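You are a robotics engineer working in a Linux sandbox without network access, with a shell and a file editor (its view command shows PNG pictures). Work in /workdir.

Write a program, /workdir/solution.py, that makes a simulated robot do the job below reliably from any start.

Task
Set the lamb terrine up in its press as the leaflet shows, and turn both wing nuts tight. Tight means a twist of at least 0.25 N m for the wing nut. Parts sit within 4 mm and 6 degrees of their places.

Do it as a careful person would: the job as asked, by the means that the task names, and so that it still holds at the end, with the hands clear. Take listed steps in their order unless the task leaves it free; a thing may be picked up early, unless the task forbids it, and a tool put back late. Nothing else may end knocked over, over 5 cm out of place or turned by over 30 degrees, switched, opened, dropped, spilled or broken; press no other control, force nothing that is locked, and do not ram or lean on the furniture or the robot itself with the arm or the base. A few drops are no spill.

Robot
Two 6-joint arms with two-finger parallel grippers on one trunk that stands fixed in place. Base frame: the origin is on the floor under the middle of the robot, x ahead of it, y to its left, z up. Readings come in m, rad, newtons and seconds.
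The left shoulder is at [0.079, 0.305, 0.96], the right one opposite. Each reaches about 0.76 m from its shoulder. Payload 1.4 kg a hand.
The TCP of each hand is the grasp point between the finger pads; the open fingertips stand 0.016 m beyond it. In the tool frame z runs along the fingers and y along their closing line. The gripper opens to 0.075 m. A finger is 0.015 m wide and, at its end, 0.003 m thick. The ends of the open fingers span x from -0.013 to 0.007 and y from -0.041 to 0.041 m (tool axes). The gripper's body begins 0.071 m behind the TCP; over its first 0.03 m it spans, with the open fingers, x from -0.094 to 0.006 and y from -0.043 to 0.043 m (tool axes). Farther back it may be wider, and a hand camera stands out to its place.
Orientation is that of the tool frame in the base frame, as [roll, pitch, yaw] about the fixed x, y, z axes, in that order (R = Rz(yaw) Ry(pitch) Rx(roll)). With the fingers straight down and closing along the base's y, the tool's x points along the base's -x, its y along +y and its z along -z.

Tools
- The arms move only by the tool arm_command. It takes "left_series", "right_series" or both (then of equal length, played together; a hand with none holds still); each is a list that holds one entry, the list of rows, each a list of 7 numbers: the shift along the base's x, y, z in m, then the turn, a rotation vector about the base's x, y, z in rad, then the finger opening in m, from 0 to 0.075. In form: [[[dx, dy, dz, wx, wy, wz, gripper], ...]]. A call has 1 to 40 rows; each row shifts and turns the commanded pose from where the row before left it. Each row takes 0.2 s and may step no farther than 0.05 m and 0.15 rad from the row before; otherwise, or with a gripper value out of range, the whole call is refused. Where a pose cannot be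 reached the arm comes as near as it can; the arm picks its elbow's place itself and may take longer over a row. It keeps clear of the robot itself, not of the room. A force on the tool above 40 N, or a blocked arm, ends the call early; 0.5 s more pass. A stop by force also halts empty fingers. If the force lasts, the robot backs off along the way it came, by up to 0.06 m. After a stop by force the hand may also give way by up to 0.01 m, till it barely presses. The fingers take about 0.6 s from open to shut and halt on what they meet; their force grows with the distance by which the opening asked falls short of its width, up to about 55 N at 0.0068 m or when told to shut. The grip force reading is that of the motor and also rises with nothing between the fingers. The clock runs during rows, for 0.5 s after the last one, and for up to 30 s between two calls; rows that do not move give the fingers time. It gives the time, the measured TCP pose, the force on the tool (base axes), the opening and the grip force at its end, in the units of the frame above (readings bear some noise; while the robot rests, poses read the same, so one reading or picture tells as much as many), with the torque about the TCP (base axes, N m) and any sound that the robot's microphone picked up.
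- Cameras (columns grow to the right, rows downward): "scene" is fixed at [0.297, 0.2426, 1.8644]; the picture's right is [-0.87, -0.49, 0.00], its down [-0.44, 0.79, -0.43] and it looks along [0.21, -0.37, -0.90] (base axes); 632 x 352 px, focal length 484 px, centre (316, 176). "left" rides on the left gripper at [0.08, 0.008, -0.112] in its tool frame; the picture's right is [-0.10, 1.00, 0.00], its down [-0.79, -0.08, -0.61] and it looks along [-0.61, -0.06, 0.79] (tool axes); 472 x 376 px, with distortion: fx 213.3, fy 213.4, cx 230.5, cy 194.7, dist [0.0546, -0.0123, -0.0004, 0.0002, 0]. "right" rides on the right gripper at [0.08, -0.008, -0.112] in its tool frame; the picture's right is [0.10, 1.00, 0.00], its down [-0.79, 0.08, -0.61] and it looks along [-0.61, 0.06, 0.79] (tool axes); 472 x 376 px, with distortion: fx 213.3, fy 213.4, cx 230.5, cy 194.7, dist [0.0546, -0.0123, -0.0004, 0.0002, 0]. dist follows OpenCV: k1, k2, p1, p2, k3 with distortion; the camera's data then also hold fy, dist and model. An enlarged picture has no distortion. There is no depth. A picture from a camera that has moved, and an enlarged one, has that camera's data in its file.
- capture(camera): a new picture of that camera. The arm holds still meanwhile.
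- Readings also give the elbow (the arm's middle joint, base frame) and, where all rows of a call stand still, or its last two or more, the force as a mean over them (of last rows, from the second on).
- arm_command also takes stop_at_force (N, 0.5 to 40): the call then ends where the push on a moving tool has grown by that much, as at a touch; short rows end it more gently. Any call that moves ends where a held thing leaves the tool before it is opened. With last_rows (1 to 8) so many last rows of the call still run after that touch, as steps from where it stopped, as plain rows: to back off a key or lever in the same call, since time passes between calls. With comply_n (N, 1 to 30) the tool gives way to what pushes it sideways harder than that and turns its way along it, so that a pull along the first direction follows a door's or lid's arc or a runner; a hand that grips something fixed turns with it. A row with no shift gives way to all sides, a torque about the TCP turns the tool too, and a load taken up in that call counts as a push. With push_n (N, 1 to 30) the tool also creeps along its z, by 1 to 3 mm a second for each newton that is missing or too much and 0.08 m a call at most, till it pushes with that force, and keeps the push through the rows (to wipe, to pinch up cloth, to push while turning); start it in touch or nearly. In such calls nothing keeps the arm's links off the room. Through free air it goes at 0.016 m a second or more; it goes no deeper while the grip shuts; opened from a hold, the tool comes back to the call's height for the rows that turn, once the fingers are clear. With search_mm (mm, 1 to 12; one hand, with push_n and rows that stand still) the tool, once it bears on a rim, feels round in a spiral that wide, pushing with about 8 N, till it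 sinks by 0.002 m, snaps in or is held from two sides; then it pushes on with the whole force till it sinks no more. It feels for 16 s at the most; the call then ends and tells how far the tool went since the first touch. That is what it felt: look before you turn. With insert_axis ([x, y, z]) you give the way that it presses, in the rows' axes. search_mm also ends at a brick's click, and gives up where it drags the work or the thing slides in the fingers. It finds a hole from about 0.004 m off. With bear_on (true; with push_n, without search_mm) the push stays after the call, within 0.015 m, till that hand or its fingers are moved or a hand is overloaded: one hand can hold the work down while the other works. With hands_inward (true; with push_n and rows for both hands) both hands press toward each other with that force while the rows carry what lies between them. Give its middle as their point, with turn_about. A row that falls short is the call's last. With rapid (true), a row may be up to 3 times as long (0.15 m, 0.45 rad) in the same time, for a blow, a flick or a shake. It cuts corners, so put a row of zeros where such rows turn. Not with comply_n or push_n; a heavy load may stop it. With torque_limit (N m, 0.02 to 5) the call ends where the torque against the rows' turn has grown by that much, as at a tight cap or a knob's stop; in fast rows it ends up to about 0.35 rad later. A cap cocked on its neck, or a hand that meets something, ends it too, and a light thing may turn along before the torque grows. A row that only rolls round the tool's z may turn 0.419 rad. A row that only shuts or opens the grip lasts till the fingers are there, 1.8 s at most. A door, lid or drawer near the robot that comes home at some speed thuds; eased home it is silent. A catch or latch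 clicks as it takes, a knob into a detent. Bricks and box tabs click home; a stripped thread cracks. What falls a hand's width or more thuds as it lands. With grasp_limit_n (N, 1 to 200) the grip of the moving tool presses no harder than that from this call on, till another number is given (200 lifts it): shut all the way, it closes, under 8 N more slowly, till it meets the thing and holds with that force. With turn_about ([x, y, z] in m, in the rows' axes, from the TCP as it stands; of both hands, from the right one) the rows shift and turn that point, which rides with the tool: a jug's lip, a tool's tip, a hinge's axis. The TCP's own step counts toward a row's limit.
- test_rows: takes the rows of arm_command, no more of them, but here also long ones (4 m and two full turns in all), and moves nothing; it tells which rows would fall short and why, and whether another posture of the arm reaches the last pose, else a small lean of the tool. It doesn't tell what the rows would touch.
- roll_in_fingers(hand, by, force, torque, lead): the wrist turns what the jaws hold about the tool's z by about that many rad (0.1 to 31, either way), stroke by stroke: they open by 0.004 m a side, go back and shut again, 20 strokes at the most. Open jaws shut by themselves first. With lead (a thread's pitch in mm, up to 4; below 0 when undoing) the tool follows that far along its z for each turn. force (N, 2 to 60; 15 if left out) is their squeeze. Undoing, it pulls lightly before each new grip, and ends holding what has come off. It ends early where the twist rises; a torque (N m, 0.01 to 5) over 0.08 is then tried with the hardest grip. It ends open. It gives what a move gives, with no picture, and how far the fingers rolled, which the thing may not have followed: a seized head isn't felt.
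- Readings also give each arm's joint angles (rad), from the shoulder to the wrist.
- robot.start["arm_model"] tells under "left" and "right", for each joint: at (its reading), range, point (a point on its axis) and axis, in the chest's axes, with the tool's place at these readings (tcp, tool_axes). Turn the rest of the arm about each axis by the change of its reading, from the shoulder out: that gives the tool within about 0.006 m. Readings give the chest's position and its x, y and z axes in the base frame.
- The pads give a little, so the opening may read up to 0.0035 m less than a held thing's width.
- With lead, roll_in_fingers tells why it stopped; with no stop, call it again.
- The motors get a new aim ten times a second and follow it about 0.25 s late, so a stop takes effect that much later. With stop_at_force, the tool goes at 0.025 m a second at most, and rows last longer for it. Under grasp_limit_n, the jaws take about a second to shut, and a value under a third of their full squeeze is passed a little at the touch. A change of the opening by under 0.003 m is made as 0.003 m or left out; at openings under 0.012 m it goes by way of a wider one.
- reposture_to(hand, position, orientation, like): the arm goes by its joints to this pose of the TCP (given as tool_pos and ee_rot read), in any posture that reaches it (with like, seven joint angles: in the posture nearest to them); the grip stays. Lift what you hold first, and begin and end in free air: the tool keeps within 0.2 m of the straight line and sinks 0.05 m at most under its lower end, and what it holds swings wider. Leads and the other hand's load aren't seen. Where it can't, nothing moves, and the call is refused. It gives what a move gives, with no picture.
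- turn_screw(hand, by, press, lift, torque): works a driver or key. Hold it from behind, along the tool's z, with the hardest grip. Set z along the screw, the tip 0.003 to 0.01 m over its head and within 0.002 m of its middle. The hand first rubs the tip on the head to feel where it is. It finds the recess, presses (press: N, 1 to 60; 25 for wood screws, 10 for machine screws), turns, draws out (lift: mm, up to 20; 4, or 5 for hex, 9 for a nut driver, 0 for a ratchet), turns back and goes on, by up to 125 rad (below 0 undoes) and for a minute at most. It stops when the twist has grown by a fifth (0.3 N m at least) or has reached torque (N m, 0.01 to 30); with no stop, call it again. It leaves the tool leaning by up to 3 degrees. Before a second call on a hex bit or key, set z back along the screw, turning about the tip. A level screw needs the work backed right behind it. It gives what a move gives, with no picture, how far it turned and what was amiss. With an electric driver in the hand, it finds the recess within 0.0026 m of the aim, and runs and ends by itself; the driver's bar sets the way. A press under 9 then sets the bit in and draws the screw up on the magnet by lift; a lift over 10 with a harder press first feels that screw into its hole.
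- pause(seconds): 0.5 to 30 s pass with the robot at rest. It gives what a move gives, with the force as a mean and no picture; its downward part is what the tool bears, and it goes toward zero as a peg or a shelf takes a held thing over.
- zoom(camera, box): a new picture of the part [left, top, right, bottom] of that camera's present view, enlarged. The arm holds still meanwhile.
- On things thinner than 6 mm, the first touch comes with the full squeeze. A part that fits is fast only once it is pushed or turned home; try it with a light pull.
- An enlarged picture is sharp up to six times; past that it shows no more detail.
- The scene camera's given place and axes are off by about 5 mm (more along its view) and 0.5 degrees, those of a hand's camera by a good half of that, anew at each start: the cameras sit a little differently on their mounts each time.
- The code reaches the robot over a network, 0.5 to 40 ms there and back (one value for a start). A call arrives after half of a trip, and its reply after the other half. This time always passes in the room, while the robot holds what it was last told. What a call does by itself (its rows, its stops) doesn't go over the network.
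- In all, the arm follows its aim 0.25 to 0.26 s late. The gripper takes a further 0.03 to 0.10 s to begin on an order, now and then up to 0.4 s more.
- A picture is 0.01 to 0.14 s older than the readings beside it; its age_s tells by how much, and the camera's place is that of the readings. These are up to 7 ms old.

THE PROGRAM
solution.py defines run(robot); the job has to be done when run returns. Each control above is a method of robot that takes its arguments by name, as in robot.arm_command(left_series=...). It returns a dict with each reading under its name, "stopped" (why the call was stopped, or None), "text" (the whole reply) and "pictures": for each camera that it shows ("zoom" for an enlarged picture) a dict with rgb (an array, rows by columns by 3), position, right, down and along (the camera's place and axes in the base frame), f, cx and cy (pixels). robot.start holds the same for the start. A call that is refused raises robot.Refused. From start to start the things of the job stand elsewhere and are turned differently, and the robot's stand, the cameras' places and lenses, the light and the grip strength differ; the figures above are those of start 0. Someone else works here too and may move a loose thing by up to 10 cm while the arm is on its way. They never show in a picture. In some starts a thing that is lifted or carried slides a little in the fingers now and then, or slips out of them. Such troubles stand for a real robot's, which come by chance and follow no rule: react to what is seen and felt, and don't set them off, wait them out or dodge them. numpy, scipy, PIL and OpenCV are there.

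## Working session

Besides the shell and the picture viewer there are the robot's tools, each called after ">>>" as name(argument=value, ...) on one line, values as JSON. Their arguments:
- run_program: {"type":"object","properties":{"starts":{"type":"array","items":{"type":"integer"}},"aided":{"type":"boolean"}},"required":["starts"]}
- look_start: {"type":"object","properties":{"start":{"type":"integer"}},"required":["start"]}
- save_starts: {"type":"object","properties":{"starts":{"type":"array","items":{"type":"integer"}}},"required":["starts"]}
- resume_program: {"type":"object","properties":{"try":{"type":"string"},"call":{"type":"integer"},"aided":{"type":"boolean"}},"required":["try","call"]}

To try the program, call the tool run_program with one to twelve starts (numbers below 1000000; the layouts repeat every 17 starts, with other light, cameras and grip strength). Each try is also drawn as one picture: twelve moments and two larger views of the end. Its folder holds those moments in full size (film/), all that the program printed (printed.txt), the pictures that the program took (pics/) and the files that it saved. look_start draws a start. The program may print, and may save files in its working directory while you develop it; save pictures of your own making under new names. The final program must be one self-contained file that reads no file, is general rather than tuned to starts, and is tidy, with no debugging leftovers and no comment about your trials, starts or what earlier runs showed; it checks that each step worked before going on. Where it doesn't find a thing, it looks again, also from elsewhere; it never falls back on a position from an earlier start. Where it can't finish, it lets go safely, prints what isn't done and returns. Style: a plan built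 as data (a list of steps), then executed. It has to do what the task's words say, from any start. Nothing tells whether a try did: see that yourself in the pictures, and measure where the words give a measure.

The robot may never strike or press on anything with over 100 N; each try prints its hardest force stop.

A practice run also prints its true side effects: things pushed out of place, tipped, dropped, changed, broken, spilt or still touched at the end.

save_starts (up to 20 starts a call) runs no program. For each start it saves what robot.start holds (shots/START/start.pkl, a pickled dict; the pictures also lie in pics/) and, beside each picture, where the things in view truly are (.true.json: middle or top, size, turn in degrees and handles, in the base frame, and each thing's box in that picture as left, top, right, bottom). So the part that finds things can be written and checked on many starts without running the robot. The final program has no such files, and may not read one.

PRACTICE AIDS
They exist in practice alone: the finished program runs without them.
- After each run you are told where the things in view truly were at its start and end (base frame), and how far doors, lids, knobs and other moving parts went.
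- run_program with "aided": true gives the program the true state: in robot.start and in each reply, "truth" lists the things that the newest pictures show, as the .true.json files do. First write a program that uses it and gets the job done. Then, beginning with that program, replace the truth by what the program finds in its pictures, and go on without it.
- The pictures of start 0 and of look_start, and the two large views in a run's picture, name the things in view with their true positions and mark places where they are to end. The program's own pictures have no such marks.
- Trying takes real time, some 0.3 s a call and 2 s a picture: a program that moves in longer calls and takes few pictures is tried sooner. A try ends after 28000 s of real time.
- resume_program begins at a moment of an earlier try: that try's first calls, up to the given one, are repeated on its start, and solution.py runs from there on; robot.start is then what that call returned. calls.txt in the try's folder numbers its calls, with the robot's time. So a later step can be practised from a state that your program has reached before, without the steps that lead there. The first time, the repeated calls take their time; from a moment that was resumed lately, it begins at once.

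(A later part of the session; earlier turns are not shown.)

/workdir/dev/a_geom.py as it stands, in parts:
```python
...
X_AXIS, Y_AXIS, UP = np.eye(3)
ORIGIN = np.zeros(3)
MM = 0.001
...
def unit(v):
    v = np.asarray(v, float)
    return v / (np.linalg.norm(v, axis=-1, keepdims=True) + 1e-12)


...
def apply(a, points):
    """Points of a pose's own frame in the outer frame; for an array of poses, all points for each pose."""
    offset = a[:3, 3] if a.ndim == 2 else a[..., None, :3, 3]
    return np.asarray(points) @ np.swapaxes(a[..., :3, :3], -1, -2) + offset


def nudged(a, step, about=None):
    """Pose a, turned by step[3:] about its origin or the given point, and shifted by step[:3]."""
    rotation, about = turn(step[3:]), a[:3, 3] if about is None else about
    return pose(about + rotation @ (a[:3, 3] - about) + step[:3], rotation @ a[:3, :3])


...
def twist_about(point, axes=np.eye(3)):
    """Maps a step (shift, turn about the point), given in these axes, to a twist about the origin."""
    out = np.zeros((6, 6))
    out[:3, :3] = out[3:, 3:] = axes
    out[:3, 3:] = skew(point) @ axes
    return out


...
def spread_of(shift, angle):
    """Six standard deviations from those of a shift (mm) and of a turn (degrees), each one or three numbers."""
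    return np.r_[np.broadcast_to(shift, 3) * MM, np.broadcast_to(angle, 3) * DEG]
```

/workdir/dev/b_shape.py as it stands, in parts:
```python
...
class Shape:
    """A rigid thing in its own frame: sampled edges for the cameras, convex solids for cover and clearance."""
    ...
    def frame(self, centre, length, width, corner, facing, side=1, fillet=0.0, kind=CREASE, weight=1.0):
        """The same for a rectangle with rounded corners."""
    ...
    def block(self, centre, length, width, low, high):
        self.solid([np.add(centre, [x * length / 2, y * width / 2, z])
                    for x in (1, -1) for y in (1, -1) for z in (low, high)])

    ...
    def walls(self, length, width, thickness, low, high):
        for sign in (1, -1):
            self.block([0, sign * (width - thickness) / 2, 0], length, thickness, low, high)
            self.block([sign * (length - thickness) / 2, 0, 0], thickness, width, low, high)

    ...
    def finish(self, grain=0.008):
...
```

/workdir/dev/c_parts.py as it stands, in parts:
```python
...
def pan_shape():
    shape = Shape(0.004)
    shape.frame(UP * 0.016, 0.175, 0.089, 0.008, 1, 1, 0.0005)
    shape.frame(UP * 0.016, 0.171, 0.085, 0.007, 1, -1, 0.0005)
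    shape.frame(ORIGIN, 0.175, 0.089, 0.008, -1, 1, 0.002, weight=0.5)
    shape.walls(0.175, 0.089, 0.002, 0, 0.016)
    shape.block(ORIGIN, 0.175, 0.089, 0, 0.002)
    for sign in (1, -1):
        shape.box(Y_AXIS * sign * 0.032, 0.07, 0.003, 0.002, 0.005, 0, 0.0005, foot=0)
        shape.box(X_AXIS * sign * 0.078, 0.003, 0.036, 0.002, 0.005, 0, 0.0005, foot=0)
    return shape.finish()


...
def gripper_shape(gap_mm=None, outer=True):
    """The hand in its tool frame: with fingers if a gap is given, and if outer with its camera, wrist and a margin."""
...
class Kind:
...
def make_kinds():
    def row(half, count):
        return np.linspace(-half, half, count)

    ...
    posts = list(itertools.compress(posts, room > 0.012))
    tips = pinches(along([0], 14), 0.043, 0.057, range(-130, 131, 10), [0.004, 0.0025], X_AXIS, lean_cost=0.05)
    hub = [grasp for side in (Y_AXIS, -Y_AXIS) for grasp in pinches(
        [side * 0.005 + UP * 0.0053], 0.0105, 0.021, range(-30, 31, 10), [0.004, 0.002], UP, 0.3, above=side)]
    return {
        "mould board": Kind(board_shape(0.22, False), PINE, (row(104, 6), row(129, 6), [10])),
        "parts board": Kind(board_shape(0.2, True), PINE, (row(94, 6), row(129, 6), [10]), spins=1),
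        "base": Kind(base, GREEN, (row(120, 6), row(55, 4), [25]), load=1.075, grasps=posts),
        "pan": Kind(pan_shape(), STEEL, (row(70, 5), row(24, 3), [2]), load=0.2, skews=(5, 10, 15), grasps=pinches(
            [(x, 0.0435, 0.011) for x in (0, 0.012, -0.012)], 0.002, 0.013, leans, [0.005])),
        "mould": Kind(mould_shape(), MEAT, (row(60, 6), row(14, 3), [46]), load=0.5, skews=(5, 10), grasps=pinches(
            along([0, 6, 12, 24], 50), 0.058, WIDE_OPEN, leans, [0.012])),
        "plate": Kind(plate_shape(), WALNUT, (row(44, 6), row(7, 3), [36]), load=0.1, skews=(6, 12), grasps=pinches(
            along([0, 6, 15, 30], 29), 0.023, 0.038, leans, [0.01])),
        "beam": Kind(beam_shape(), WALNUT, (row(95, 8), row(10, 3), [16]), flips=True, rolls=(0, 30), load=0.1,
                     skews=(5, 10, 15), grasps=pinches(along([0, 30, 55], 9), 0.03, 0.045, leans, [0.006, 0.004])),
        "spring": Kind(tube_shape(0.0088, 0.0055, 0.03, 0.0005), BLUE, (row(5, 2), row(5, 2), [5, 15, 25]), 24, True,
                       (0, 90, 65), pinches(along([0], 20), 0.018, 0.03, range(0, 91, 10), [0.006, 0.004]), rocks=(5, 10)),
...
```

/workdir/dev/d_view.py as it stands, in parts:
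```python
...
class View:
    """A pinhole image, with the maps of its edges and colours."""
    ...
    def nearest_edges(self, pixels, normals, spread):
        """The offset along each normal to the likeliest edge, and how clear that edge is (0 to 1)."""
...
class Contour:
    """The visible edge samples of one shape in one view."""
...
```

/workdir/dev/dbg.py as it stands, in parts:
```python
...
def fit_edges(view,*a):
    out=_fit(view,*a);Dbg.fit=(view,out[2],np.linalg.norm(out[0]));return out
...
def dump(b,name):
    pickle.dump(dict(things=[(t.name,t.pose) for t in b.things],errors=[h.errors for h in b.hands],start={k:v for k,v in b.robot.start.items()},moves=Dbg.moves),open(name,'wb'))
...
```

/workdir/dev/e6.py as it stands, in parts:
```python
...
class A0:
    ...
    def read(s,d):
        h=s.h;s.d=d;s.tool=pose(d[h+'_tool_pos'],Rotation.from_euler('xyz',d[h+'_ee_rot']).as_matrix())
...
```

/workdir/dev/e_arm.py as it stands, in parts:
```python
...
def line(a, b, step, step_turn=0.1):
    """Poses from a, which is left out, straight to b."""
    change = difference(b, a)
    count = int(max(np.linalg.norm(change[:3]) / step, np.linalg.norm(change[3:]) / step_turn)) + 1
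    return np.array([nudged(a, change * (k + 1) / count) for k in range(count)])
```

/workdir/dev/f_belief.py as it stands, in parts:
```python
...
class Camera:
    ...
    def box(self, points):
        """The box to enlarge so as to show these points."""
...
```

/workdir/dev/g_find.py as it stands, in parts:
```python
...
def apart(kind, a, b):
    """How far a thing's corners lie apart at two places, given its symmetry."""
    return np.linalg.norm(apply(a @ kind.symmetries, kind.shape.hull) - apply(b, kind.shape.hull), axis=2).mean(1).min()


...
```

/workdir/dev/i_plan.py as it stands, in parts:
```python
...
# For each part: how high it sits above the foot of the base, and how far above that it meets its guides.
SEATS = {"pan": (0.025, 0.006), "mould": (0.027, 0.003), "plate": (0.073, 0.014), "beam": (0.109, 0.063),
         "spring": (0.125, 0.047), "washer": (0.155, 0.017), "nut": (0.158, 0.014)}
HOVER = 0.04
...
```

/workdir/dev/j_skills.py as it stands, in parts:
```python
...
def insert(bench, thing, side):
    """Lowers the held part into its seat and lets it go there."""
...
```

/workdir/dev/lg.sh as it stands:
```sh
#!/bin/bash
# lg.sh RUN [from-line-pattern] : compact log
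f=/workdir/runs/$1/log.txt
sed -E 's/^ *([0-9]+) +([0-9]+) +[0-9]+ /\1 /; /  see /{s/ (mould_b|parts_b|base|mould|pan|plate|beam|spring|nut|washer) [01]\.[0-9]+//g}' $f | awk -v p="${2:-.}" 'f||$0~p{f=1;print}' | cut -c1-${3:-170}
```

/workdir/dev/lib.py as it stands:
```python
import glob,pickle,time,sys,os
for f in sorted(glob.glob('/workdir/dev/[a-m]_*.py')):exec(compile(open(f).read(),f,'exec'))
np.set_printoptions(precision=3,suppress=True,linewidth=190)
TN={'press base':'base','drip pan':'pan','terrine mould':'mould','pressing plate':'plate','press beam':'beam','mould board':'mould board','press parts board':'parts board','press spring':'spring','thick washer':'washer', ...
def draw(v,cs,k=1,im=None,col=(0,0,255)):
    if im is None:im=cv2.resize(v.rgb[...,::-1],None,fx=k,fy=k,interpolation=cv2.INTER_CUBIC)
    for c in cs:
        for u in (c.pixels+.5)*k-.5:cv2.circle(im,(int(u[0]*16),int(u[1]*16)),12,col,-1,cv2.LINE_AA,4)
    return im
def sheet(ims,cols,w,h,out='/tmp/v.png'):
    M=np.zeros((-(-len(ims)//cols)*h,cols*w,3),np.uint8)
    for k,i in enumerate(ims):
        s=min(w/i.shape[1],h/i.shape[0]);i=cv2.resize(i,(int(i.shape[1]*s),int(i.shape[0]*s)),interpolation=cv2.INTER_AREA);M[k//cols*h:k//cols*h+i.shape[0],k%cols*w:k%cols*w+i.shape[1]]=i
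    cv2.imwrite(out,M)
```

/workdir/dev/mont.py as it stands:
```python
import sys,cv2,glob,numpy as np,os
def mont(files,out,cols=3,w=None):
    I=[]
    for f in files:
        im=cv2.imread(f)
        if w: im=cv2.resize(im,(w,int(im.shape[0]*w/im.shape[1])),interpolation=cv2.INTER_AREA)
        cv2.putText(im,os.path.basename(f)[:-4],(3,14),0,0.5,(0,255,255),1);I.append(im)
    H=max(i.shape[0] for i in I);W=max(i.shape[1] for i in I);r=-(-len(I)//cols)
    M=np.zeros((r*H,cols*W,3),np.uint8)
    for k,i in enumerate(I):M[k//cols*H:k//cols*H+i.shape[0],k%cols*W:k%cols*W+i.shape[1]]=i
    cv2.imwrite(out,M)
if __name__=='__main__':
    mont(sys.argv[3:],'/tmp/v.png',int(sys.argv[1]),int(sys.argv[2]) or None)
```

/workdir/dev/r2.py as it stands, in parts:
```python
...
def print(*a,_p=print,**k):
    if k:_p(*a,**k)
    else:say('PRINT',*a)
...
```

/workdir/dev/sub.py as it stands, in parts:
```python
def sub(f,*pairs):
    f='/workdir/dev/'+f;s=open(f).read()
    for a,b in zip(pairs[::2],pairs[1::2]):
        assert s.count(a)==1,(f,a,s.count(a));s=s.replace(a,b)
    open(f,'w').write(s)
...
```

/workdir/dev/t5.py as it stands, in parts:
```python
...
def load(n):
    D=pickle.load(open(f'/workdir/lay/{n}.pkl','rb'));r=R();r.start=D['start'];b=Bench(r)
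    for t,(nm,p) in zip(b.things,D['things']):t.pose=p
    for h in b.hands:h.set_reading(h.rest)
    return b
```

```bash
cd /workdir/dev; ./lg.sh 018_start1 "STEP set the mould" | head -90
```

```text
205 STEP set the mould in the pan False
205   misfit mould 400.4 -35.9
205 take mould
205 route mould
205    -> right lean 14 w58 [581 -293 783 t166 y-91] to [382 77 767 t0 y92]
209   see 57 right f441 z1.7 *mould 0.80(10 5 0|0/0)
211   see 58 right f574 z1.3 *mould 0.83(10 5 0|0/0)
212   settle 1.6 -2.5 4.3 a0.4 > 1x > 0.0 0.7 -0.5 a0.2
214   see 59 right f491 z1.3 *mould 0.86(10 5 0|0/0)
217   settle -1.7 -0.5 -2.7 a0.5 > 3x > -0.1 0.4 -0.6 a0.2
218   shut [59.2]
220   see 60 right f360 z2.7 *mould 0.80(10 6 -0|7/6)
220 insert mould 0
220 line_up mould 0
222   settle -6.0 -5.2 0.4 a1.4 > 1x > -0.2 -1.1 -0.9 a0.2
223   see 61 right f234 z4.0 *base 0.83(7 3 -0|0/0)
224   see 62 right f363 z2.3 *mould 0.86(7 4 1|1/2)
224 aim_in mould 0
226   see 63 right f672 z1.5 *mould 0.88(7 3 1|0/1)
227   see 64 right f950 z0.5 *mould 0.79(7 3 1|0/1)
228   settle 1.2 -0.9 0.9 a0.7 > 1x > -0.6 0.6 -0.8 a0.4
230   see 65 right f672 z1.9 *mould 0.87(7 3 0|0/0)
231   see 66 right f985 z0.6 *mould 0.83(7 3 0|0/0)
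235   settle 1.1 -0.0 2.0 a0.5 > 4x > -0.5 -0.1 0.0 a0.2
240   settle -0.6 -0.0 -1.6 a0.4 > 4x > -0.4 0.1 -2.0 a0.3
241   misfit mould 0.6 3.7
242 rub right 0.002 0.016
243   misfit mould 2.1 4.9
244 rub right 0.0035 0.028
245   misfit mould 3.7 5.4
246 rub right 0.005 0.04
248   see 67 right f635 z2.3 *mould 0.87(6 2 0|0/0)
249   see 68 right f1031 z0.8 *mould 0.87(6 2 0|0/0)
249   misfit mould 2.3 1.8
250   misfit mould 3.0 3.8
250 rub right 0.002 0.016
251 let_go right
254   see 69 right f422 z2.6 *mould 0.80(6 3 -0|1/0)
254   misfit mould 3.3 3.6
254 PRINT set the mould in the pan: the mould doesn't sit in its place
254 STATE 3 call 254
254 STEP set the mould in the pan 1
254 free left
255 free right
268   see 70 scene f1304 z4.9
268   see 71 scene f1304 z3.5
268   misfit mould 3.9 3.5
268 inspect mould
272   see 72 left f418 z2.7 *mould 0.79(7 4 0|1/0)
273   misfit mould 3.9 3.6
273 take mould
273 route mould
273    -> left lean 1 w58 [383 82 823 t179 y93] to [383 78 766 t0 y92]
276   see 73 left f379 z2.8 *mould 0.90(7 4 0|1/0)
278   see 74 left f575 z2.1 *mould 0.85(7 4 0|1/0)
279   settle -0.2 -2.3 3.9 a0.6 > 1x > 0.3 1.3 0.8 a0.3
281   see 75 left f503 z2.1 *mould 0.87(7 4 0|1/0)
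284   settle 0.6 1.6 0.3 a0.1 > 3x > 0.0 0.9 -1.1 a0.3
285   shut [57.9]
287   see 76 left f307 z2.2 *mould 0.83(7 3 0|1/1)
287 insert mould 0
287 line_up mould 0
288   settle -0.4 2.2 0.5 a0.8 > 0x > -0.4 2.2 0.5 a0.8
289   see 77 left f221 z2.2 *base 0.84(8 4 -1|0/0)
290   see 78 left f309 z1.6 *mould 0.86(7 3 1|1/1)
290 aim_in mould 0
292   see 79 left f871 z1.6 *mould 0.83(8 3 0|0/0)
293   see 80 left f596 z2.0 *mould 0.88(8 3 1|0/0)
294   settle -0.1 1.3 2.7 a0.2 > 1x > 0.5 1.3 0.8 a0.3
296   see 81 left f903 z1.3 *mould 0.82(8 3 0|0/0)
297   see 82 left f596 z2.0 *mould 0.88(8 3 0|0/0)
298   settle 0.9 -0.8 1.4 a0.2 > 1x > 0.4 0.7 -0.2 a0.1
301   settle 0.2 0.7 -0.1 a0.2 > 2x > 0.0 0.4 -0.1 a0.1
302   misfit mould 1.0 3.3
303 rub left 0.002 0.016
304   misfit mould 0.7 3.5
305 rub left 0.0035 0.028
306   misfit mould 2.2 3.6
307 rub left 0.005 0.04
309   see 83 left f953 z1.8 *mould 0.80(8 4 0|0/0)
310   see 84 left f576 z2.8 *mould 0.88(8 3 0|0/0)
310   misfit mould 3.1 2.6
310 aim_in mould 0
312   see 85 left f911 z0.7 *mould 0.83(8 4 0|1/0)
313   see 86 left f593 z2.7 *mould 0.88(8 3 0|1/0)
315   settle 0.3 -0.2 -3.5 a0.6 > 2x > -0.1 -0.2 1.0 a0.3
317   see 87 left f872 z1.3 *mould 0.81(7 2 -0|0/1)
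318   see 88 left f600 z3.1 *mould 0.88(8 3 0|0/1)
321   settle 0.9 -1.9 5.0 a0.5 > 3x > 0.1 0.4 0.7 a0.1
326   settle 0.3 -0.3 1.2 a0.2 > 4x > -1.1 1.1 -0.9 a0.3
```

```bash
cd /workdir/dev; ./lg.sh 018_start1 "STEP set the drip" | head -48 | grep -E "see|misfit"; grep -n "mould" ../runs/018_start1/calls.txt | head -3; tail -3 ../runs/018_start1/calls.txt | cut -c1-300
```

```text
153   misfit pan 129.5 -24.5
156   see 41 left f357 z2.0 *pan 0.54(6 4 -0|0/0)
159   see 42 left f357 z1.4 *pan 0.65(7 2 -0|0/0)
162   see 43 left f343 z2.3 *pan 0.57(7 2 -0|0/0)
165   see 44 left f334 z1.1 *pan 0.77(8 5 -0|0/0)
167   see 45 left f591 z1.2 *pan 0.74(8 5 0|0/0)
170   see 46 left f536 z0.9 *pan 0.74(8 5 0|0/0)
177   see 47 left f295 z1.4 *pan 0.79(8 6 0|1/1)
182   see 48 left f221 z3.6 *base 0.89(7 3 -0|0/0)
183   see 49 left f299 z2.0 *pan 0.83(7 3 1|1/0)
185   see 50 left f922 z2.4 *pan 0.81(6 2 0|1/1)
186   see 51 left f454 z1.3 *pan 0.86(7 2 0|1/1)
191   see 52 left f947 z0.4 *pan 0.80(7 2 0|0/0)
192   see 53 left f457 z1.4 *pan 0.85(7 3 0|0/0)
199   misfit pan 1.0 1.1
200   see 54 left f922 z0.4 *pan 0.81(6 3 -1|0/0)
201   see 55 left f452 z1.0 *pan 0.82(7 3 -1|0/0)
201   misfit pan 1.6 1.1
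202   misfit pan 0.9 1.4
205   see 56 left f340 z1.1 *pan 0.89(7 3 -1|0/0)
205   misfit pan 1.4 0.6
205   misfit mould 400.4 -35.9
209   see 57 right f441 z1.7 *mould 0.80(10 5 0|0/0)
211   see 58 right f574 z1.3 *mould 0.83(10 5 0|0/0)
214   see 59 right f491 z1.3 *mould 0.86(10 5 0|0/0)
555 782.1 s arm_command
556 787.7 s arm_command
557 788.7 s arm_command
```

```bash
cd /workdir/dev; R=../runs/018_start1; python mont.py 2 940 $R/see063.jpg $R/see064.jpg $R/see065.jpg $R/see066.jpg
```

```text
(no output)
```

View /tmp/v.png

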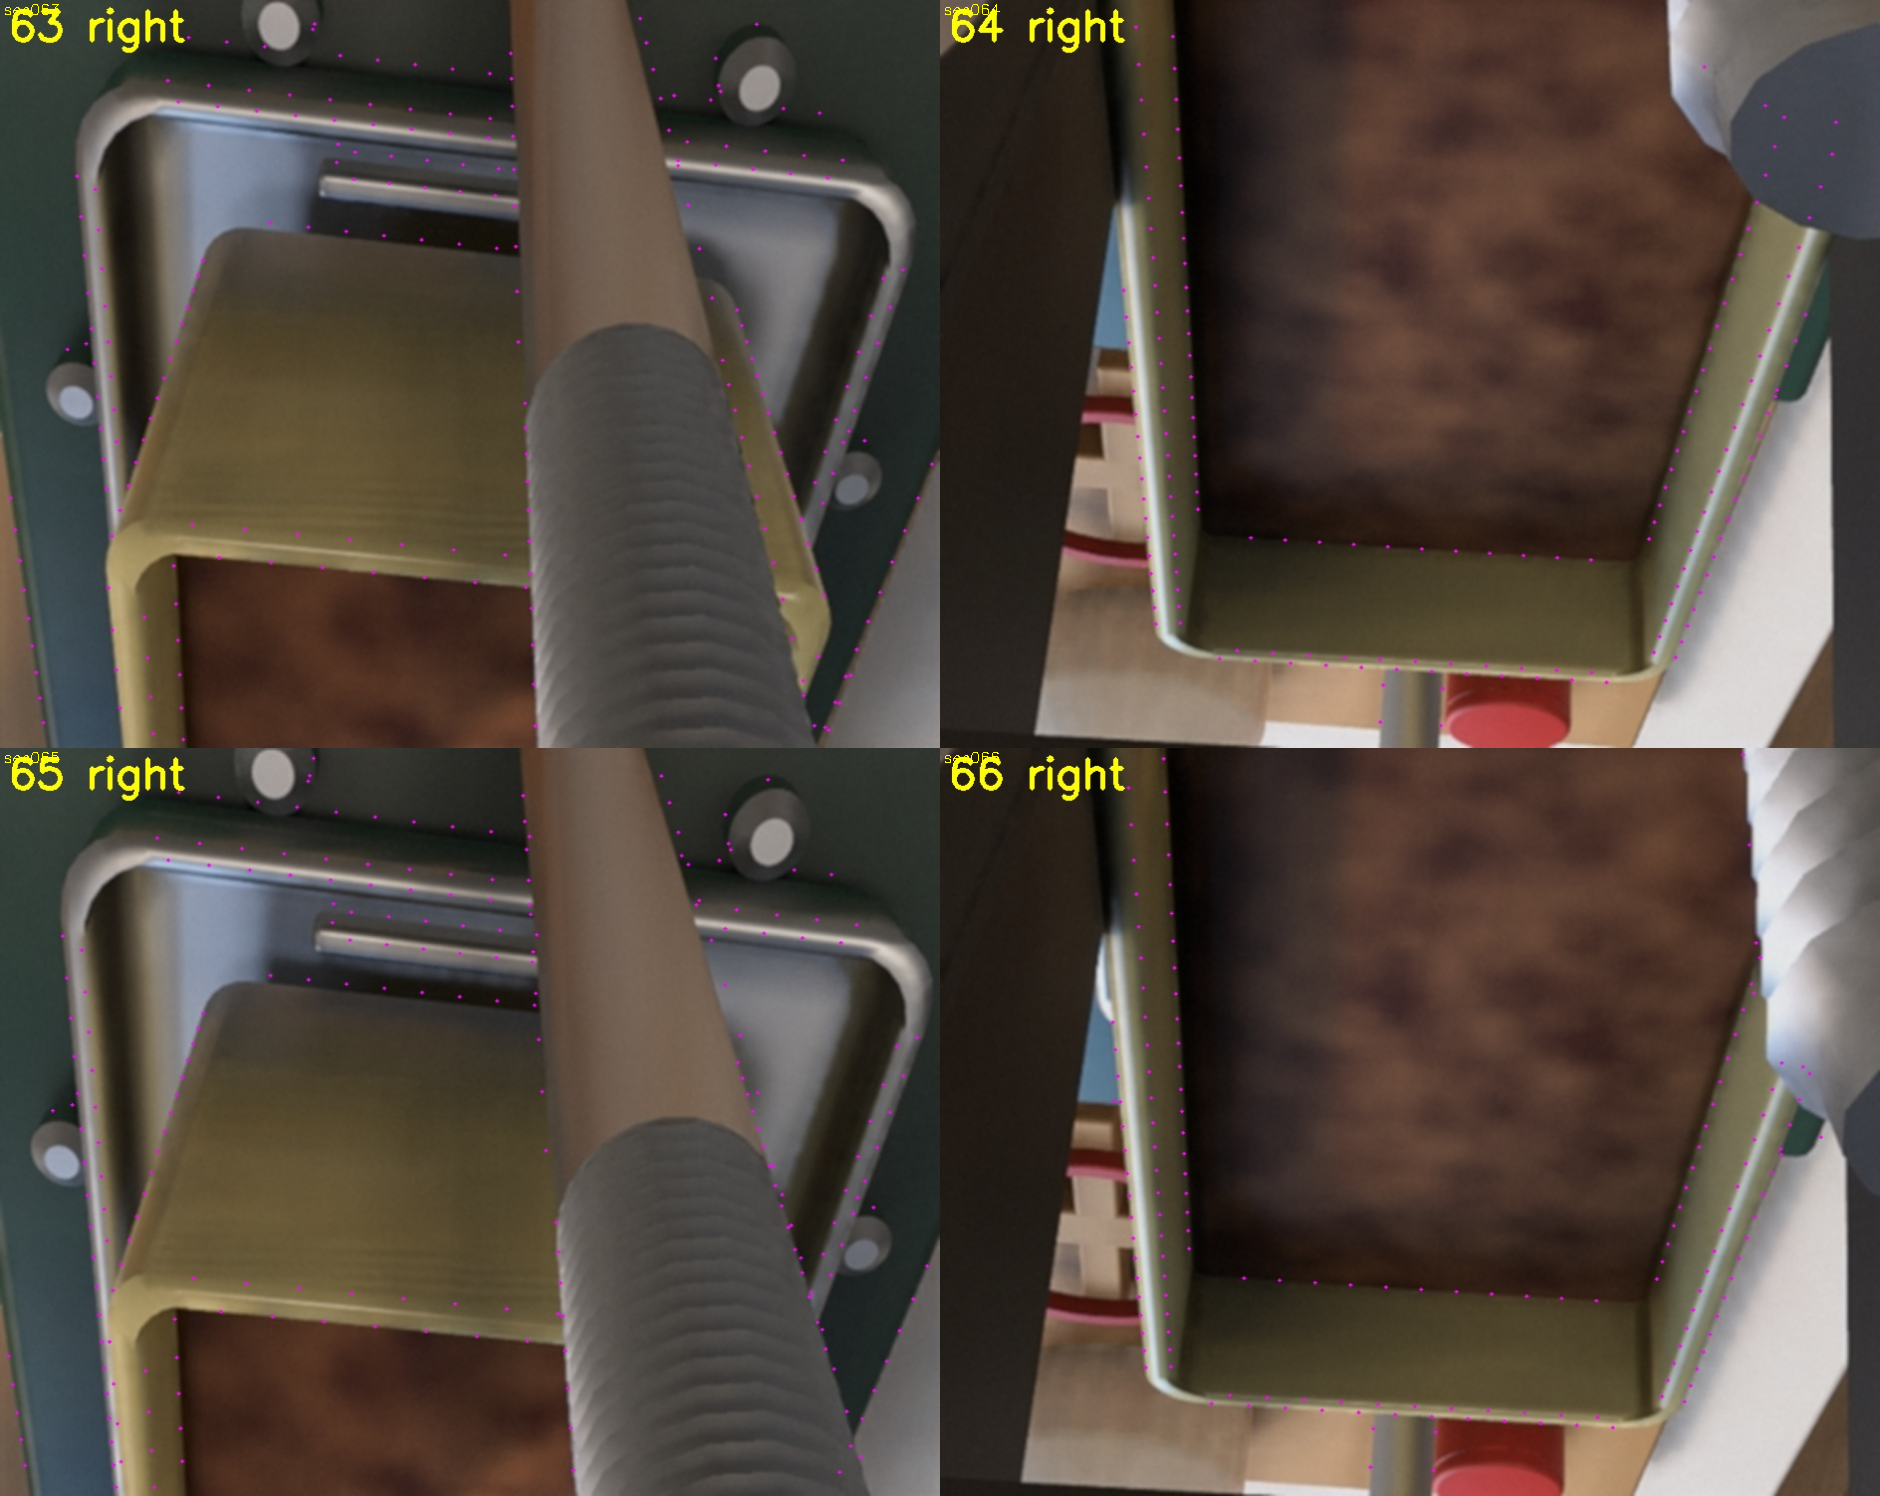

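```bash
cd /workdir/dev; cat > m5.py <<'EOF'
exec(open('/workdir/dev/lib.py').read())
import glob
looks=[]
for f in sorted(glob.glob('/workdir/runs/018_*/look*.pkl')):
    d=pickle.load(open(f,'rb'))
    if d['tool'] is None:continue
    T={t[0]:t for t in d['things']}
    if 'pan' in T and (T['pan'][2] or 0)>0.72:
        looks.append((f,View(cv2.imdecode(d['png'],1),d['f'],d['centre'],d['cast']),d))
print(len(looks))
K=make_kinds()
def score(make):
    sh=Shape(0.002);make(sh);sh.walls(0.175,0.089,0.002,0,0.016);sh.finish();tot=n=0
    for f,v,d in looks:
        cov=[(K[t[0]].shape,t[1],0.001) for t in d['things'] if t[0] in('mould','base')]+[(gripper_shape(round(d['gap']*1e3),False),d['tool'],0.002)]
        p=[t[1] for t in d['things'] if t[0]=='pan'][0]
        c=Contour(v,sh,p,cov)
        if len(c.index)>8:
            o,cl=v.nearest_edges(c.pixels,c.normals,1.0);tot+=np.sum(cl*np.exp(-.5*(o/.8)**2));n+=len(o)
    return tot/max(n,1)
for ax,rng in ((1,np.arange(28,36,.5)),(0,np.arange(74,82,.5))):
    print('axis',ax,rng)
    for z in np.arange(2,11,1.):
        def mk(s,y):
            for sg in(1,-1):
                if ax:s.line([-.03,sg*y*MM,z*MM],[.03,sg*y*MM,z*MM],UP,UP)
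                else:s.line([sg*y*MM,-.015,z*MM],[sg*y*MM,.015,z*MM],UP,UP)
        print(z,' '.join('%3.0f'%(100*score(lambda s:mk(s,y))) for y in rng))
EOF
export OMP_NUM_THREADS=1 OPENBLAS_NUM_THREADS=1; time python m5.py
```

```text
309
axis 1 [28.  28.5 29.  29.5 30.  30.5 31.  31.5 32.  32.5 33.  33.5 34.  34.5 35.  35.5]
2.0  20  24  29  36  35  32  25  31  47  49  42  36  31  29  30  35
3.0  21  25  33  41  36  29  30  41  48  39  33  33  41  40  40  43
4.0  29  31  28  30  40  47  51  37  27  37  43  40  47  54  45  35
5.0  29  34  29  27  47  68  54  33  23  35  49  52  48  39  37  39
6.0  27  24  31  46  53  44  40  38  30  40  49  44  41  41  35  33
7.0  18  22  34  41  42  38  27  40  53  54  45  32  38  51  40  28
8.0  23  30  29  23  27  45  48  48  51  52  54  44  35  44  39  36
9.0  30  28  23  22  25  46  67  58  36  36  59  54  31  30  36  40
10.0  27  22  19  20  30  48  48  41  47  38  48  55  45  44  39  35
axis 0 [74.  74.5 75.  75.5 76.  76.5 77.  77.5 78.  78.5 79.  79.5 80.  80.5 81.  81.5]
2.0  14  15  14  20  27  37  48  24  25  34  54  34  26  25  29  33
3.0  16  18  16  17  28  40  54  29  27  36  51  34  27  27  31  32
4.0  18  16  17  16  28  49  63  35  23  29  54  36  30  28  27  29
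5.0  16  21  19  25  32  54  59  31  20  27  55  42  28  24  23  32
6.0  20  22  24  27  30  47  51  32  23  31  57  36  26  23  27  33
7.0  18  25  25  23  23  41  49  39  28  32  53  35  26  30  27  32
8.0  23  26  21  18  22  46  51  45  26  25  55  40  32  27  27  29
9.0  26  23  20  20  24  47  51  41  26  25  54  45  28  25  25  29
10.0  23  22  23  24  26  41  44  43  25  29  52  41  32  26  27  26
real	1m54.370s
user	1m51.650s
sys	0m1.889s
```

```bash
cd /workdir/runs; for s in 1 3 7 12; do echo == $s; grep -E "STEP|PRINT|END|choose_site|-> site|carry_base" 018_start$s/log.txt | cut -c1-150 | head -14; tail -1 018_start$s/log.txt; done; nproc; free -g | head -2
```

```text
== 1
   0     0     2 STEP stand the base within reach True
  47    75   144 choose_site
  47    75   162    -> site [378 80 740 t0 y91] [('mould', '[578 -268 730 t0 y90]'), ('pan', '[503 119 740 t0 y90]'), ('plate', '[353 -143 739 t0 y45]
 125   192   313 carry_base [378 80 740 t0 y91]
 153   242   377 STEP set the drip pan on the base False
 205   304   470 STEP set the mould in the pan False
 254   380   604 PRINT set the mould in the pan: the mould doesn't sit in its place
 254   380   604 STEP set the mould in the pan 1
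 382   548   938 PRINT set the mould in the pan: the mould doesn't go in
 382   548   938 STEP set the mould in the pan 2
 421   600  1032 PRINT set the mould in the pan: a move was stopped: stopped in row 6 (left hand): the held thing left the tool; the commanded pose is
 421   600  1032 STEP set the mould in the pan 3
 541   756  1331 PRINT set the mould in the pan: the mould doesn't go in
 541   756  1331 PRINT Not done: set the mould in the pan; lay the pressing plate on the terrine; lay the beam over the posts; put the first spring on
 557   789  1375 STATE 99 call 557
== 3
   0     0     2 STEP stand the base within reach True
  51    78   142 choose_site
  51    78   161    -> site [317 185 740 t0 y89] [('mould', '[284 -171 740 t0 y90]'), ('pan', '[572 254 730 t0 y0]'), ('plate', '[434 204 740 t0 y90]'
 130   184   306 carry_base [317 185 740 t0 y89]
 163   235   374 STEP set the drip pan on the base False
 269   392   650 PRINT set the drip pan on the base: the pan doesn't go in
 269   392   650 STEP set the drip pan on the base 1
 335   462   757 STEP set the mould in the pan False
 443   615  1110 PRINT set the mould in the pan: the mould doesn't go in
 443   615  1110 STEP set the mould in the pan 1
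 586   804  1473 PRINT set the mould in the pan: the mould doesn't go in
 586   804  1473 STEP set the mould in the pan 2
 729   995  1818 PRINT set the mould in the pan: the mould doesn't go in
 729   995  1818 STEP set the mould in the pan 3
 887  1215  2215 STATE 99 call 887
== 7
   0     0     2 STEP stand the base within reach True
  49    77   140 choose_site
  49    77   160    -> site [428 179 740 t0 y90] [('mould', '[395 -119 740 t0 y90]'), ('pan', '[558 218 740 t0 y90]'), ('plate', '[658 -232 730 t0 y0]
 136   221   342 PRINT stand the base within reach: the nut isn't where it was
 136   221   342 STEP stand the base within reach 1
 156   248   372 choose_site
 156   248   374    -> site [428 181 740 t0 y90] []
 174   273   406 carry_base [428 181 740 t0 y90]
 219   341   496 STEP set the drip pan on the base False
 259   384   558 STEP set the mould in the pan False
 373   540   862 PRINT set the mould in the pan: the mould doesn't go in
 373   540   862 STEP set the mould in the pan 1
 418   597   956 PRINT set the mould in the pan: the nut isn't where it was
 418   597   956 STEP set the mould in the pan 2
 664   926  1494 STATE 99 call 664
== 12
   0     0     2 STEP stand the base within reach True
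  49    72   143 choose_site
  49    72   162    -> site [331 179 740 t0 y90] [('pan', '[581 -194 730 t0 y0]'), ('mould', '[456 219 740 t0 y90]'), ('plate', '[594 281 730 t0 y23]'
 129   186   312 carry_base [331 179 740 t0 y90]
 164   238   387 STEP set the drip pan on the base False
 229   309   493 STEP set the mould in the pan False
 337   461   779 PRINT set the mould in the pan: the mould doesn't go in
 337   461   779 STEP set the mould in the pan 1
 467   632  1116 PRINT set the mould in the pan: the mould doesn't go in
 467   632  1116 STEP set the mould in the pan 2
 598   804  1424 PRINT set the mould in the pan: the mould doesn't go in
 598   804  1424 STEP set the mould in the pan 3
 728   975  1731 PRINT set the mould in the pan: the mould doesn't go in
 728   975  1731 PRINT Not done: set the mould in the pan; lay the pressing plate on the terrine; lay the beam over the posts; put the first spring on
 745  1005  1773 STATE 99 call 745
2
               total        used        free      shared  buff/cache   available
Mem:               3           0           3           0           0           3
```

```bash
cd /workdir/dev
cat > /tmp/e.py <<'EOF'
import sys;sys.path.insert(0,'/workdir/dev')
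from sub import *
sub('c_parts.py','''    shape.block(ORIGIN, 0.175, 0.089, 0, 0.002)
    for sign in (1, -1):
        shape.box(Y_AXIS * sign * 0.032, 0.07, 0.003, 0.002, 0.005, 0, 0.0005, foot=0)
        shape.box(X_AXIS * sign * 0.078, 0.003, 0.036, 0.002, 0.005, 0, 0.0005, foot=0)
''','''    shape.block(ORIGIN, 0.175, 0.089, 0, 0.005)
    for sign in (1, -1):
        for rib in ((Y_AXIS * sign * 0.032, 0.07, 0.003), (X_AXIS * sign * 0.078, 0.003, 0.036)):
            shape.box(*rib, 0.005, 0.009, 0, 0.0012, foot=0)
            shape.frame(rib[0] + UP * 0.005, *rib[1:], 0, -1, weight=0.6)
''','(row(70, 5), row(24, 3), [2])','(row(70, 5), row(24, 3), [5])',
'[(x, 0.0435, 0.011) for x in (0, 0.012, -0.012)], 0.002, 0.013, leans, [0.005])','[(x, 0.0435, 0.012) for x in (0, 0.012, -0.012)], 0.002, 0.013, leans, [0.0045])')
sub('i_plan.py','''SEATS = {"pan": (0.025, 0.006), "mould": (0.027, 0.003), "plate": (0.073, 0.014), "beam": (0.109, 0.063),
         "spring": (0.125, 0.047), "washer": (0.155, 0.017), "nut": (0.158, 0.014)}''','''SEATS = {"pan": (0.025, 0.006), "mould": (0.03, 0.004), "plate": (0.076, 0.014), "beam": (0.112, 0.06),
         "spring": (0.128, 0.044), "washer": (0.158, 0.014), "nut": (0.161, 0.011)}''')
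EOF
python /tmp/e.py; cat sub.py; ./lg.sh 018_start3 "STEP set the drip" | head -75
```

```text
def sub(f,*pairs):
    f='/workdir/dev/'+f;s=open(f).read()
    for a,b in zip(pairs[::2],pairs[1::2]):
        assert s.count(a)==1,(f,a,s.count(a));s=s.replace(a,b)
    open(f,'w').write(s)
def cut(f,a,b,new):
    f='/workdir/dev/'+f;s=open(f).read();i=s.index(a);j=s.index(b,i+1) if b else len(s);open(f,'w').write(s[:i]+new+s[j:])
163 STEP set the drip pan on the base False
163   misfit pan 386.3 -34.5
163 take pan
163 route pan
163    -> left lean 20 w2 [569 211 751 t160 y-180] to [319 186 764 t0 y89]
166   see 41 left f388 z0.6 *pan 0.68(4 4 -0|0/0)
168   see 42 left f559 z1.3 *pan 0.85(4 4 -0|0/0)
169   settle -0.6 1.0 2.7 a0.2 > 1x > 0.1 -0.2 -0.9 a0.1
171   see 43 left f503 z0.9 *pan 0.81(4 4 -0|0/0)
175   settle 0.5 -0.7 2.0 a0.2 > 4x > 1.4 -0.6 1.3 a0.5
176   shut [2.4]
178   see 44 left f334 z0.5 *pan 0.66(4 6 -1|1/1)
178 insert pan 0
178 line_up pan 0
179   settle 1.0 1.2 3.5 a0.8 > 0x > 1.0 1.2 3.5 a0.8
180   see 45 left f221 z2.8 *base 0.95(4 2 -1|0/0)
181   see 46 left f340 z2.5 *pan 0.65(4 3 8|2/3)
181 aim_in pan 0
183   see 47 left f353 z2.1 *pan 0.64(4 3 7|0/4)
184   see 48 left f927 z1.8 *pan 0.53(3 2 7|1/4)
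185   settle -0.1 -0.8 2.3 a0.6 > 1x > -0.6 -0.8 1.3 a0.4
187   see 49 left f353 z1.4 *pan 0.65(4 2 8|1/4)
188   see 50 left f927 z1.8 *pan 0.52(4 2 8|1/4)
192   settle 0.9 -1.0 3.1 a0.7 > 4x > 0.7 -1.0 -0.4 a0.2
197   settle 0.8 -0.7 0.8 a0.2 > 4x > 0.8 -0.2 -0.6 a0.3
198   misfit pan 1.1 8.3
199 rub left 0.002 0.016
200   misfit pan 1.4 8.2
201 rub left 0.0035 0.028
202   misfit pan 0.7 7.4
203 rub left 0.005 0.04
205   see 51 left f350 z3.3 *pan 0.64(3 3 6|3/0)
206   see 52 left f949 z2.0 *pan 0.74(3 3 6|3/0)
206   misfit pan 2.9 10.4
206 aim_in pan 0
208   see 53 left f354 z1.8 *pan 0.57(3 3 6|1/2)
209   see 54 left f959 z2.3 *pan 0.58(3 4 6|1/2)
209   settle -0.3 0.6 0.1 a0.5 > 0x > -0.3 0.6 0.1 a0.5
211   see 55 left f356 z1.3 *pan 0.56(4 3 6|0/3)
212   see 56 left f948 z1.7 *pan 0.56(4 3 6|0/3)
214   settle 0.9 0.3 2.5 a0.3 > 2x > -0.4 -0.1 -0.1 a0.1
216   settle -0.1 -0.2 0.9 a0.1 > 1x > -0.1 -0.2 0.6 a0.1
217   misfit pan 0.7 9.5
218 rub left 0.002 0.016
219   misfit pan 1.6 8.9
220 rub left 0.0035 0.028
221   misfit pan 2.0 7.6
222 rub left 0.005 0.04
224   see 57 left f351 z2.6 *pan 0.61(4 4 5|2/0)
225   see 58 left f960 z1.8 *pan 0.70(4 4 5|3/0)
225   misfit pan 4.4 10.2
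225 aim_in pan 0
227   see 59 left f354 z2.0 *pan 0.64(4 4 4|0/2)
228   see 60 left f980 z2.4 *pan 0.69(4 4 4|0/2)
228   settle -0.4 1.1 -0.1 a0.4 > 0x > -0.4 1.1 -0.1 a0.4
230   see 61 left f354 z1.7 *pan 0.62(4 3 5|0/3)
231   see 62 left f958 z1.3 *pan 0.69(4 3 5|0/3)
234   settle 0.9 0.3 3.2 a0.3 > 3x > -0.3 -0.1 -0.7 a0.1
237   settle -0.4 0.2 0.3 a0.3 > 2x > -0.2 -0.3 0.3 a0.1
238   misfit pan 0.8 7.8
239 rub left 0.002 0.016
240   misfit pan 2.0 7.1
241 rub left 0.0035 0.028
242   misfit pan 2.2 6.2
243 rub left 0.005 0.04
245   see 63 left f351 z2.5 *pan 0.67(4 4 4|2/1)
246   see 64 left f970 z2.1 *pan 0.72(4 4 3|2/1)
246   misfit pan 3.9 7.6
246 aim_in pan 0
248   see 65 left f354 z2.2 *pan 0.66(3 4 3|1/2)
249   see 66 left f982 z1.6 *pan 0.70(3 4 3|1/2)
251   settle -4.2 1.0 -0.4 a0.7 > 2x > -0.4 -0.4 0.5 a0.2
253   see 67 left f347 z2.0 *pan 0.69(4 3 4|0/2)
254   see 68 left f948 z1.3 *pan 0.69(4 3 4|0/2)
255   settle 2.9 0.1 2.2 a0.3 > 1x > -0.2 0.1 0.7 a0.3
```

```bash
cd /workdir/dev; R=../runs/018_start3; python mont.py 2 800 $R/see044.jpg $R/see046.jpg $R/see047.jpg $R/see048.jpg
```

```text
(no output)
```

View /tmp/v.png

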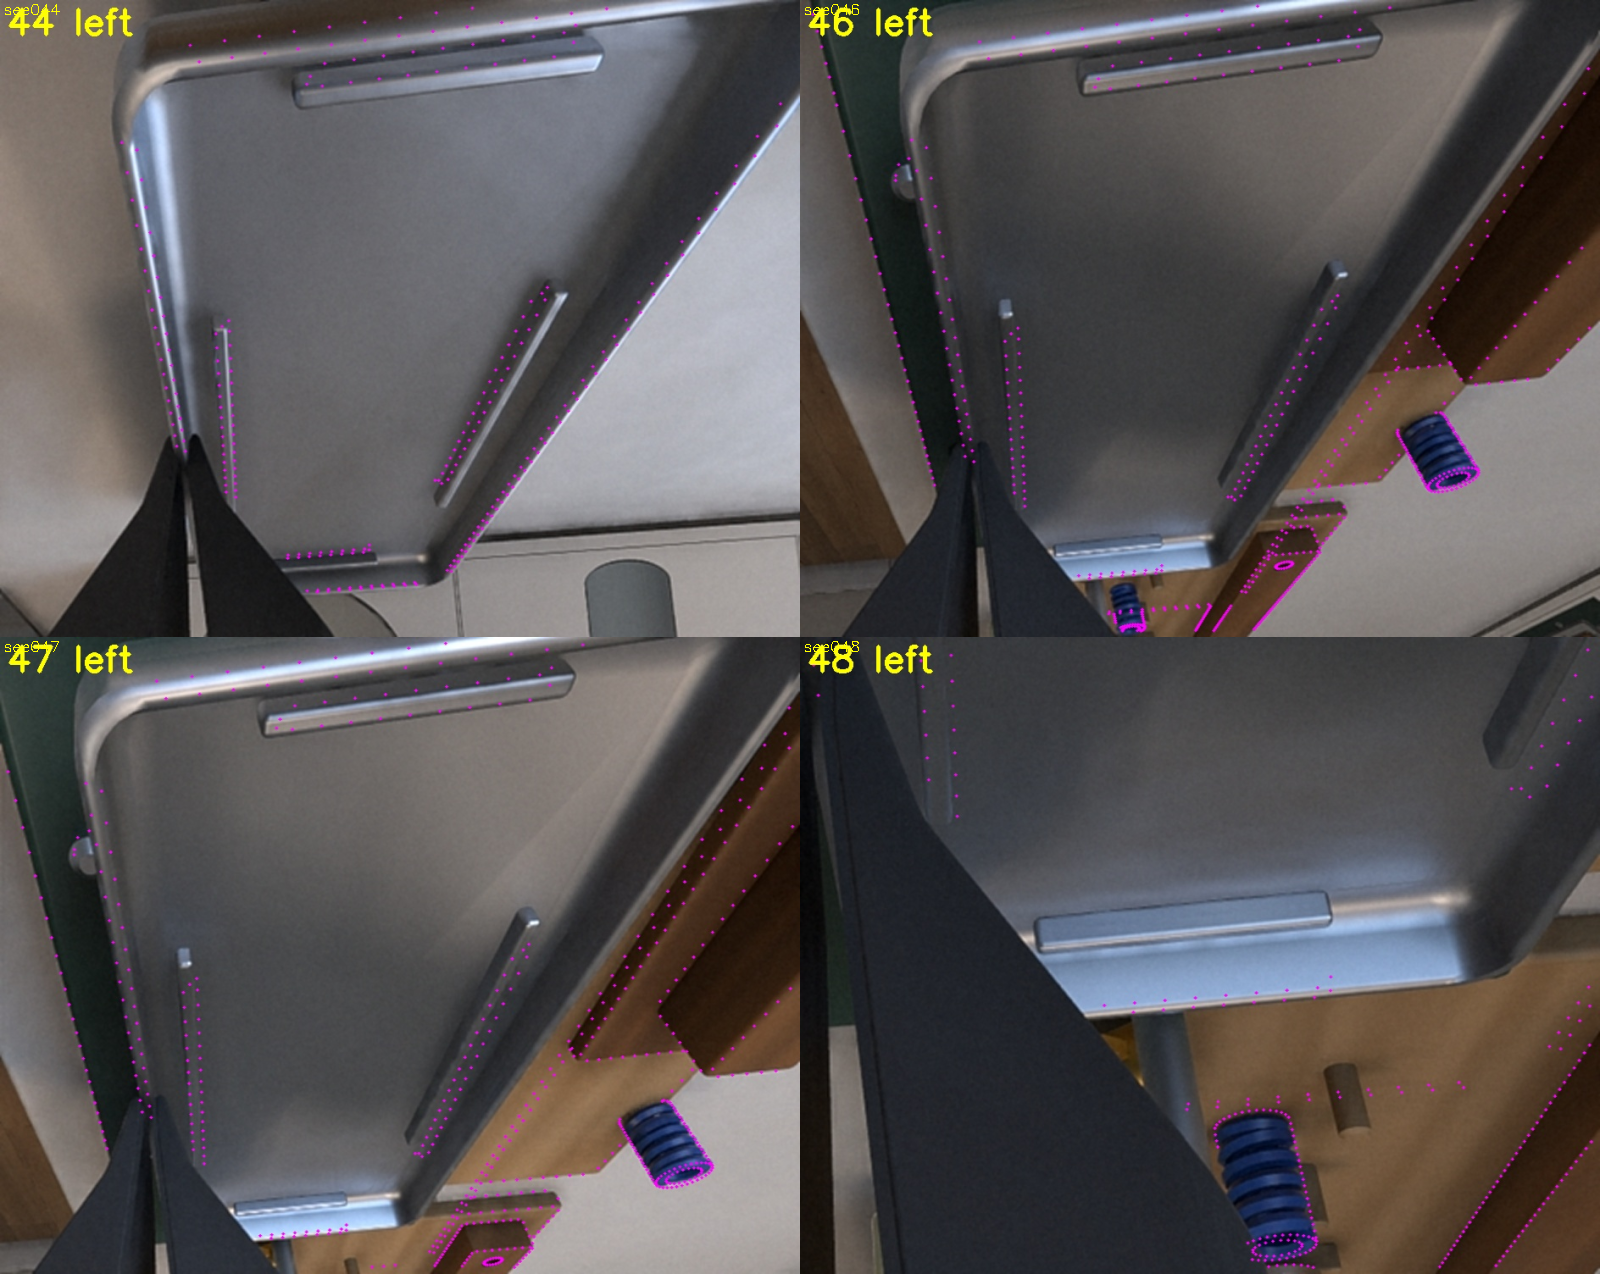

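```bash
cd /workdir/dev; cat > m6.py <<'EOF'
# builds a set of right and wrong fits from logged looks -> /tmp/fits.pkl
exec(open('/workdir/dev/lib.py').read())
import re
K=make_kinds();rnd=np.random.default_rng(1);out=[]
def covers(d,me):
    return [(K[t[0]].shape,t[1],-0.0003) for t in d['things'] if t is not me]+[(gripper_shape(round(d['gap']*1e3),False),d['tool'],0.001)]
files=sorted(glob.glob('/workdir/runs/%s/look*.pkl'%sys.argv[1]));cnt=collections.Counter()
for f in rnd.permutation(files):
    d=pickle.load(open(f,'rb'))
    if d['tool'] is None:continue
    v=None
    for t in d['things']:
        if t[2] is None or 'board' in t[0] or cnt[t[0],t[3]]>=(25 if t[3] else 8) or t[2]<0.5:continue
        if '018_start3' in f and t[0]=='pan' and 45<int(f[-7:-4])<75:continue
        v=v or View(cv2.imdecode(d['png'],1),d['f'],d['centre'],d['cast'])
        k=K[t[0]];cov=covers(d,t)
        if len(Contour(v,k.shape,t[1],cov).index)<60:continue
        cnt[t[0],t[3]]+=1
        def fit(p,spread):
            c=apply(p,k.shape.middle);tw=twist_about(c)*spread
            s,_,(con,)=fit_edges(v,[k.shape],lambda z:[nudged(p,z*spread,c)],[tw],cov,rnd);return nudged(p,s*spread,c)
        good=fit(t[1],spread_of(0.5,0.3));bad=[]
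        for _ in range(3):
            p=nudged(good,np.r_[unit(rnd.normal(size=3)*[1,1,.3])*rnd.uniform(.006,.025),rnd.normal(size=3)*(.3 if k.small else .08)],apply(good,k.shape.middle))
            p=fit(p,spread_of(2,8 if k.small else 2))
            if apart(k,p,good)>0.005:bad.append(p)
        out.append((f,t[0],t[3],good,bad,[x is t for x in d['things']].index(True)))
pickle.dump(out,open(sys.argv[2],'wb'));print(cnt,len(out))
EOF
export OMP_NUM_THREADS=1 OPENBLAS_NUM_THREADS=1; time python m6.py '018_*' /tmp/fits.pkl
```

```text
Counter({('pan', True): 25, ('base', True): 25, ('mould', True): 25, ('plate', True): 24, ('pan', False): 8, ('washer', False): 8, ('base', False): 8, ('plate', False): 8, ('mould', False): 8, ('spring', False): 8, ('nut', False): 8, ('beam', False): 8, ('nut', True): 1}) 164
real	0m30.856s
user	0m30.456s
sys	0m0.237s
```

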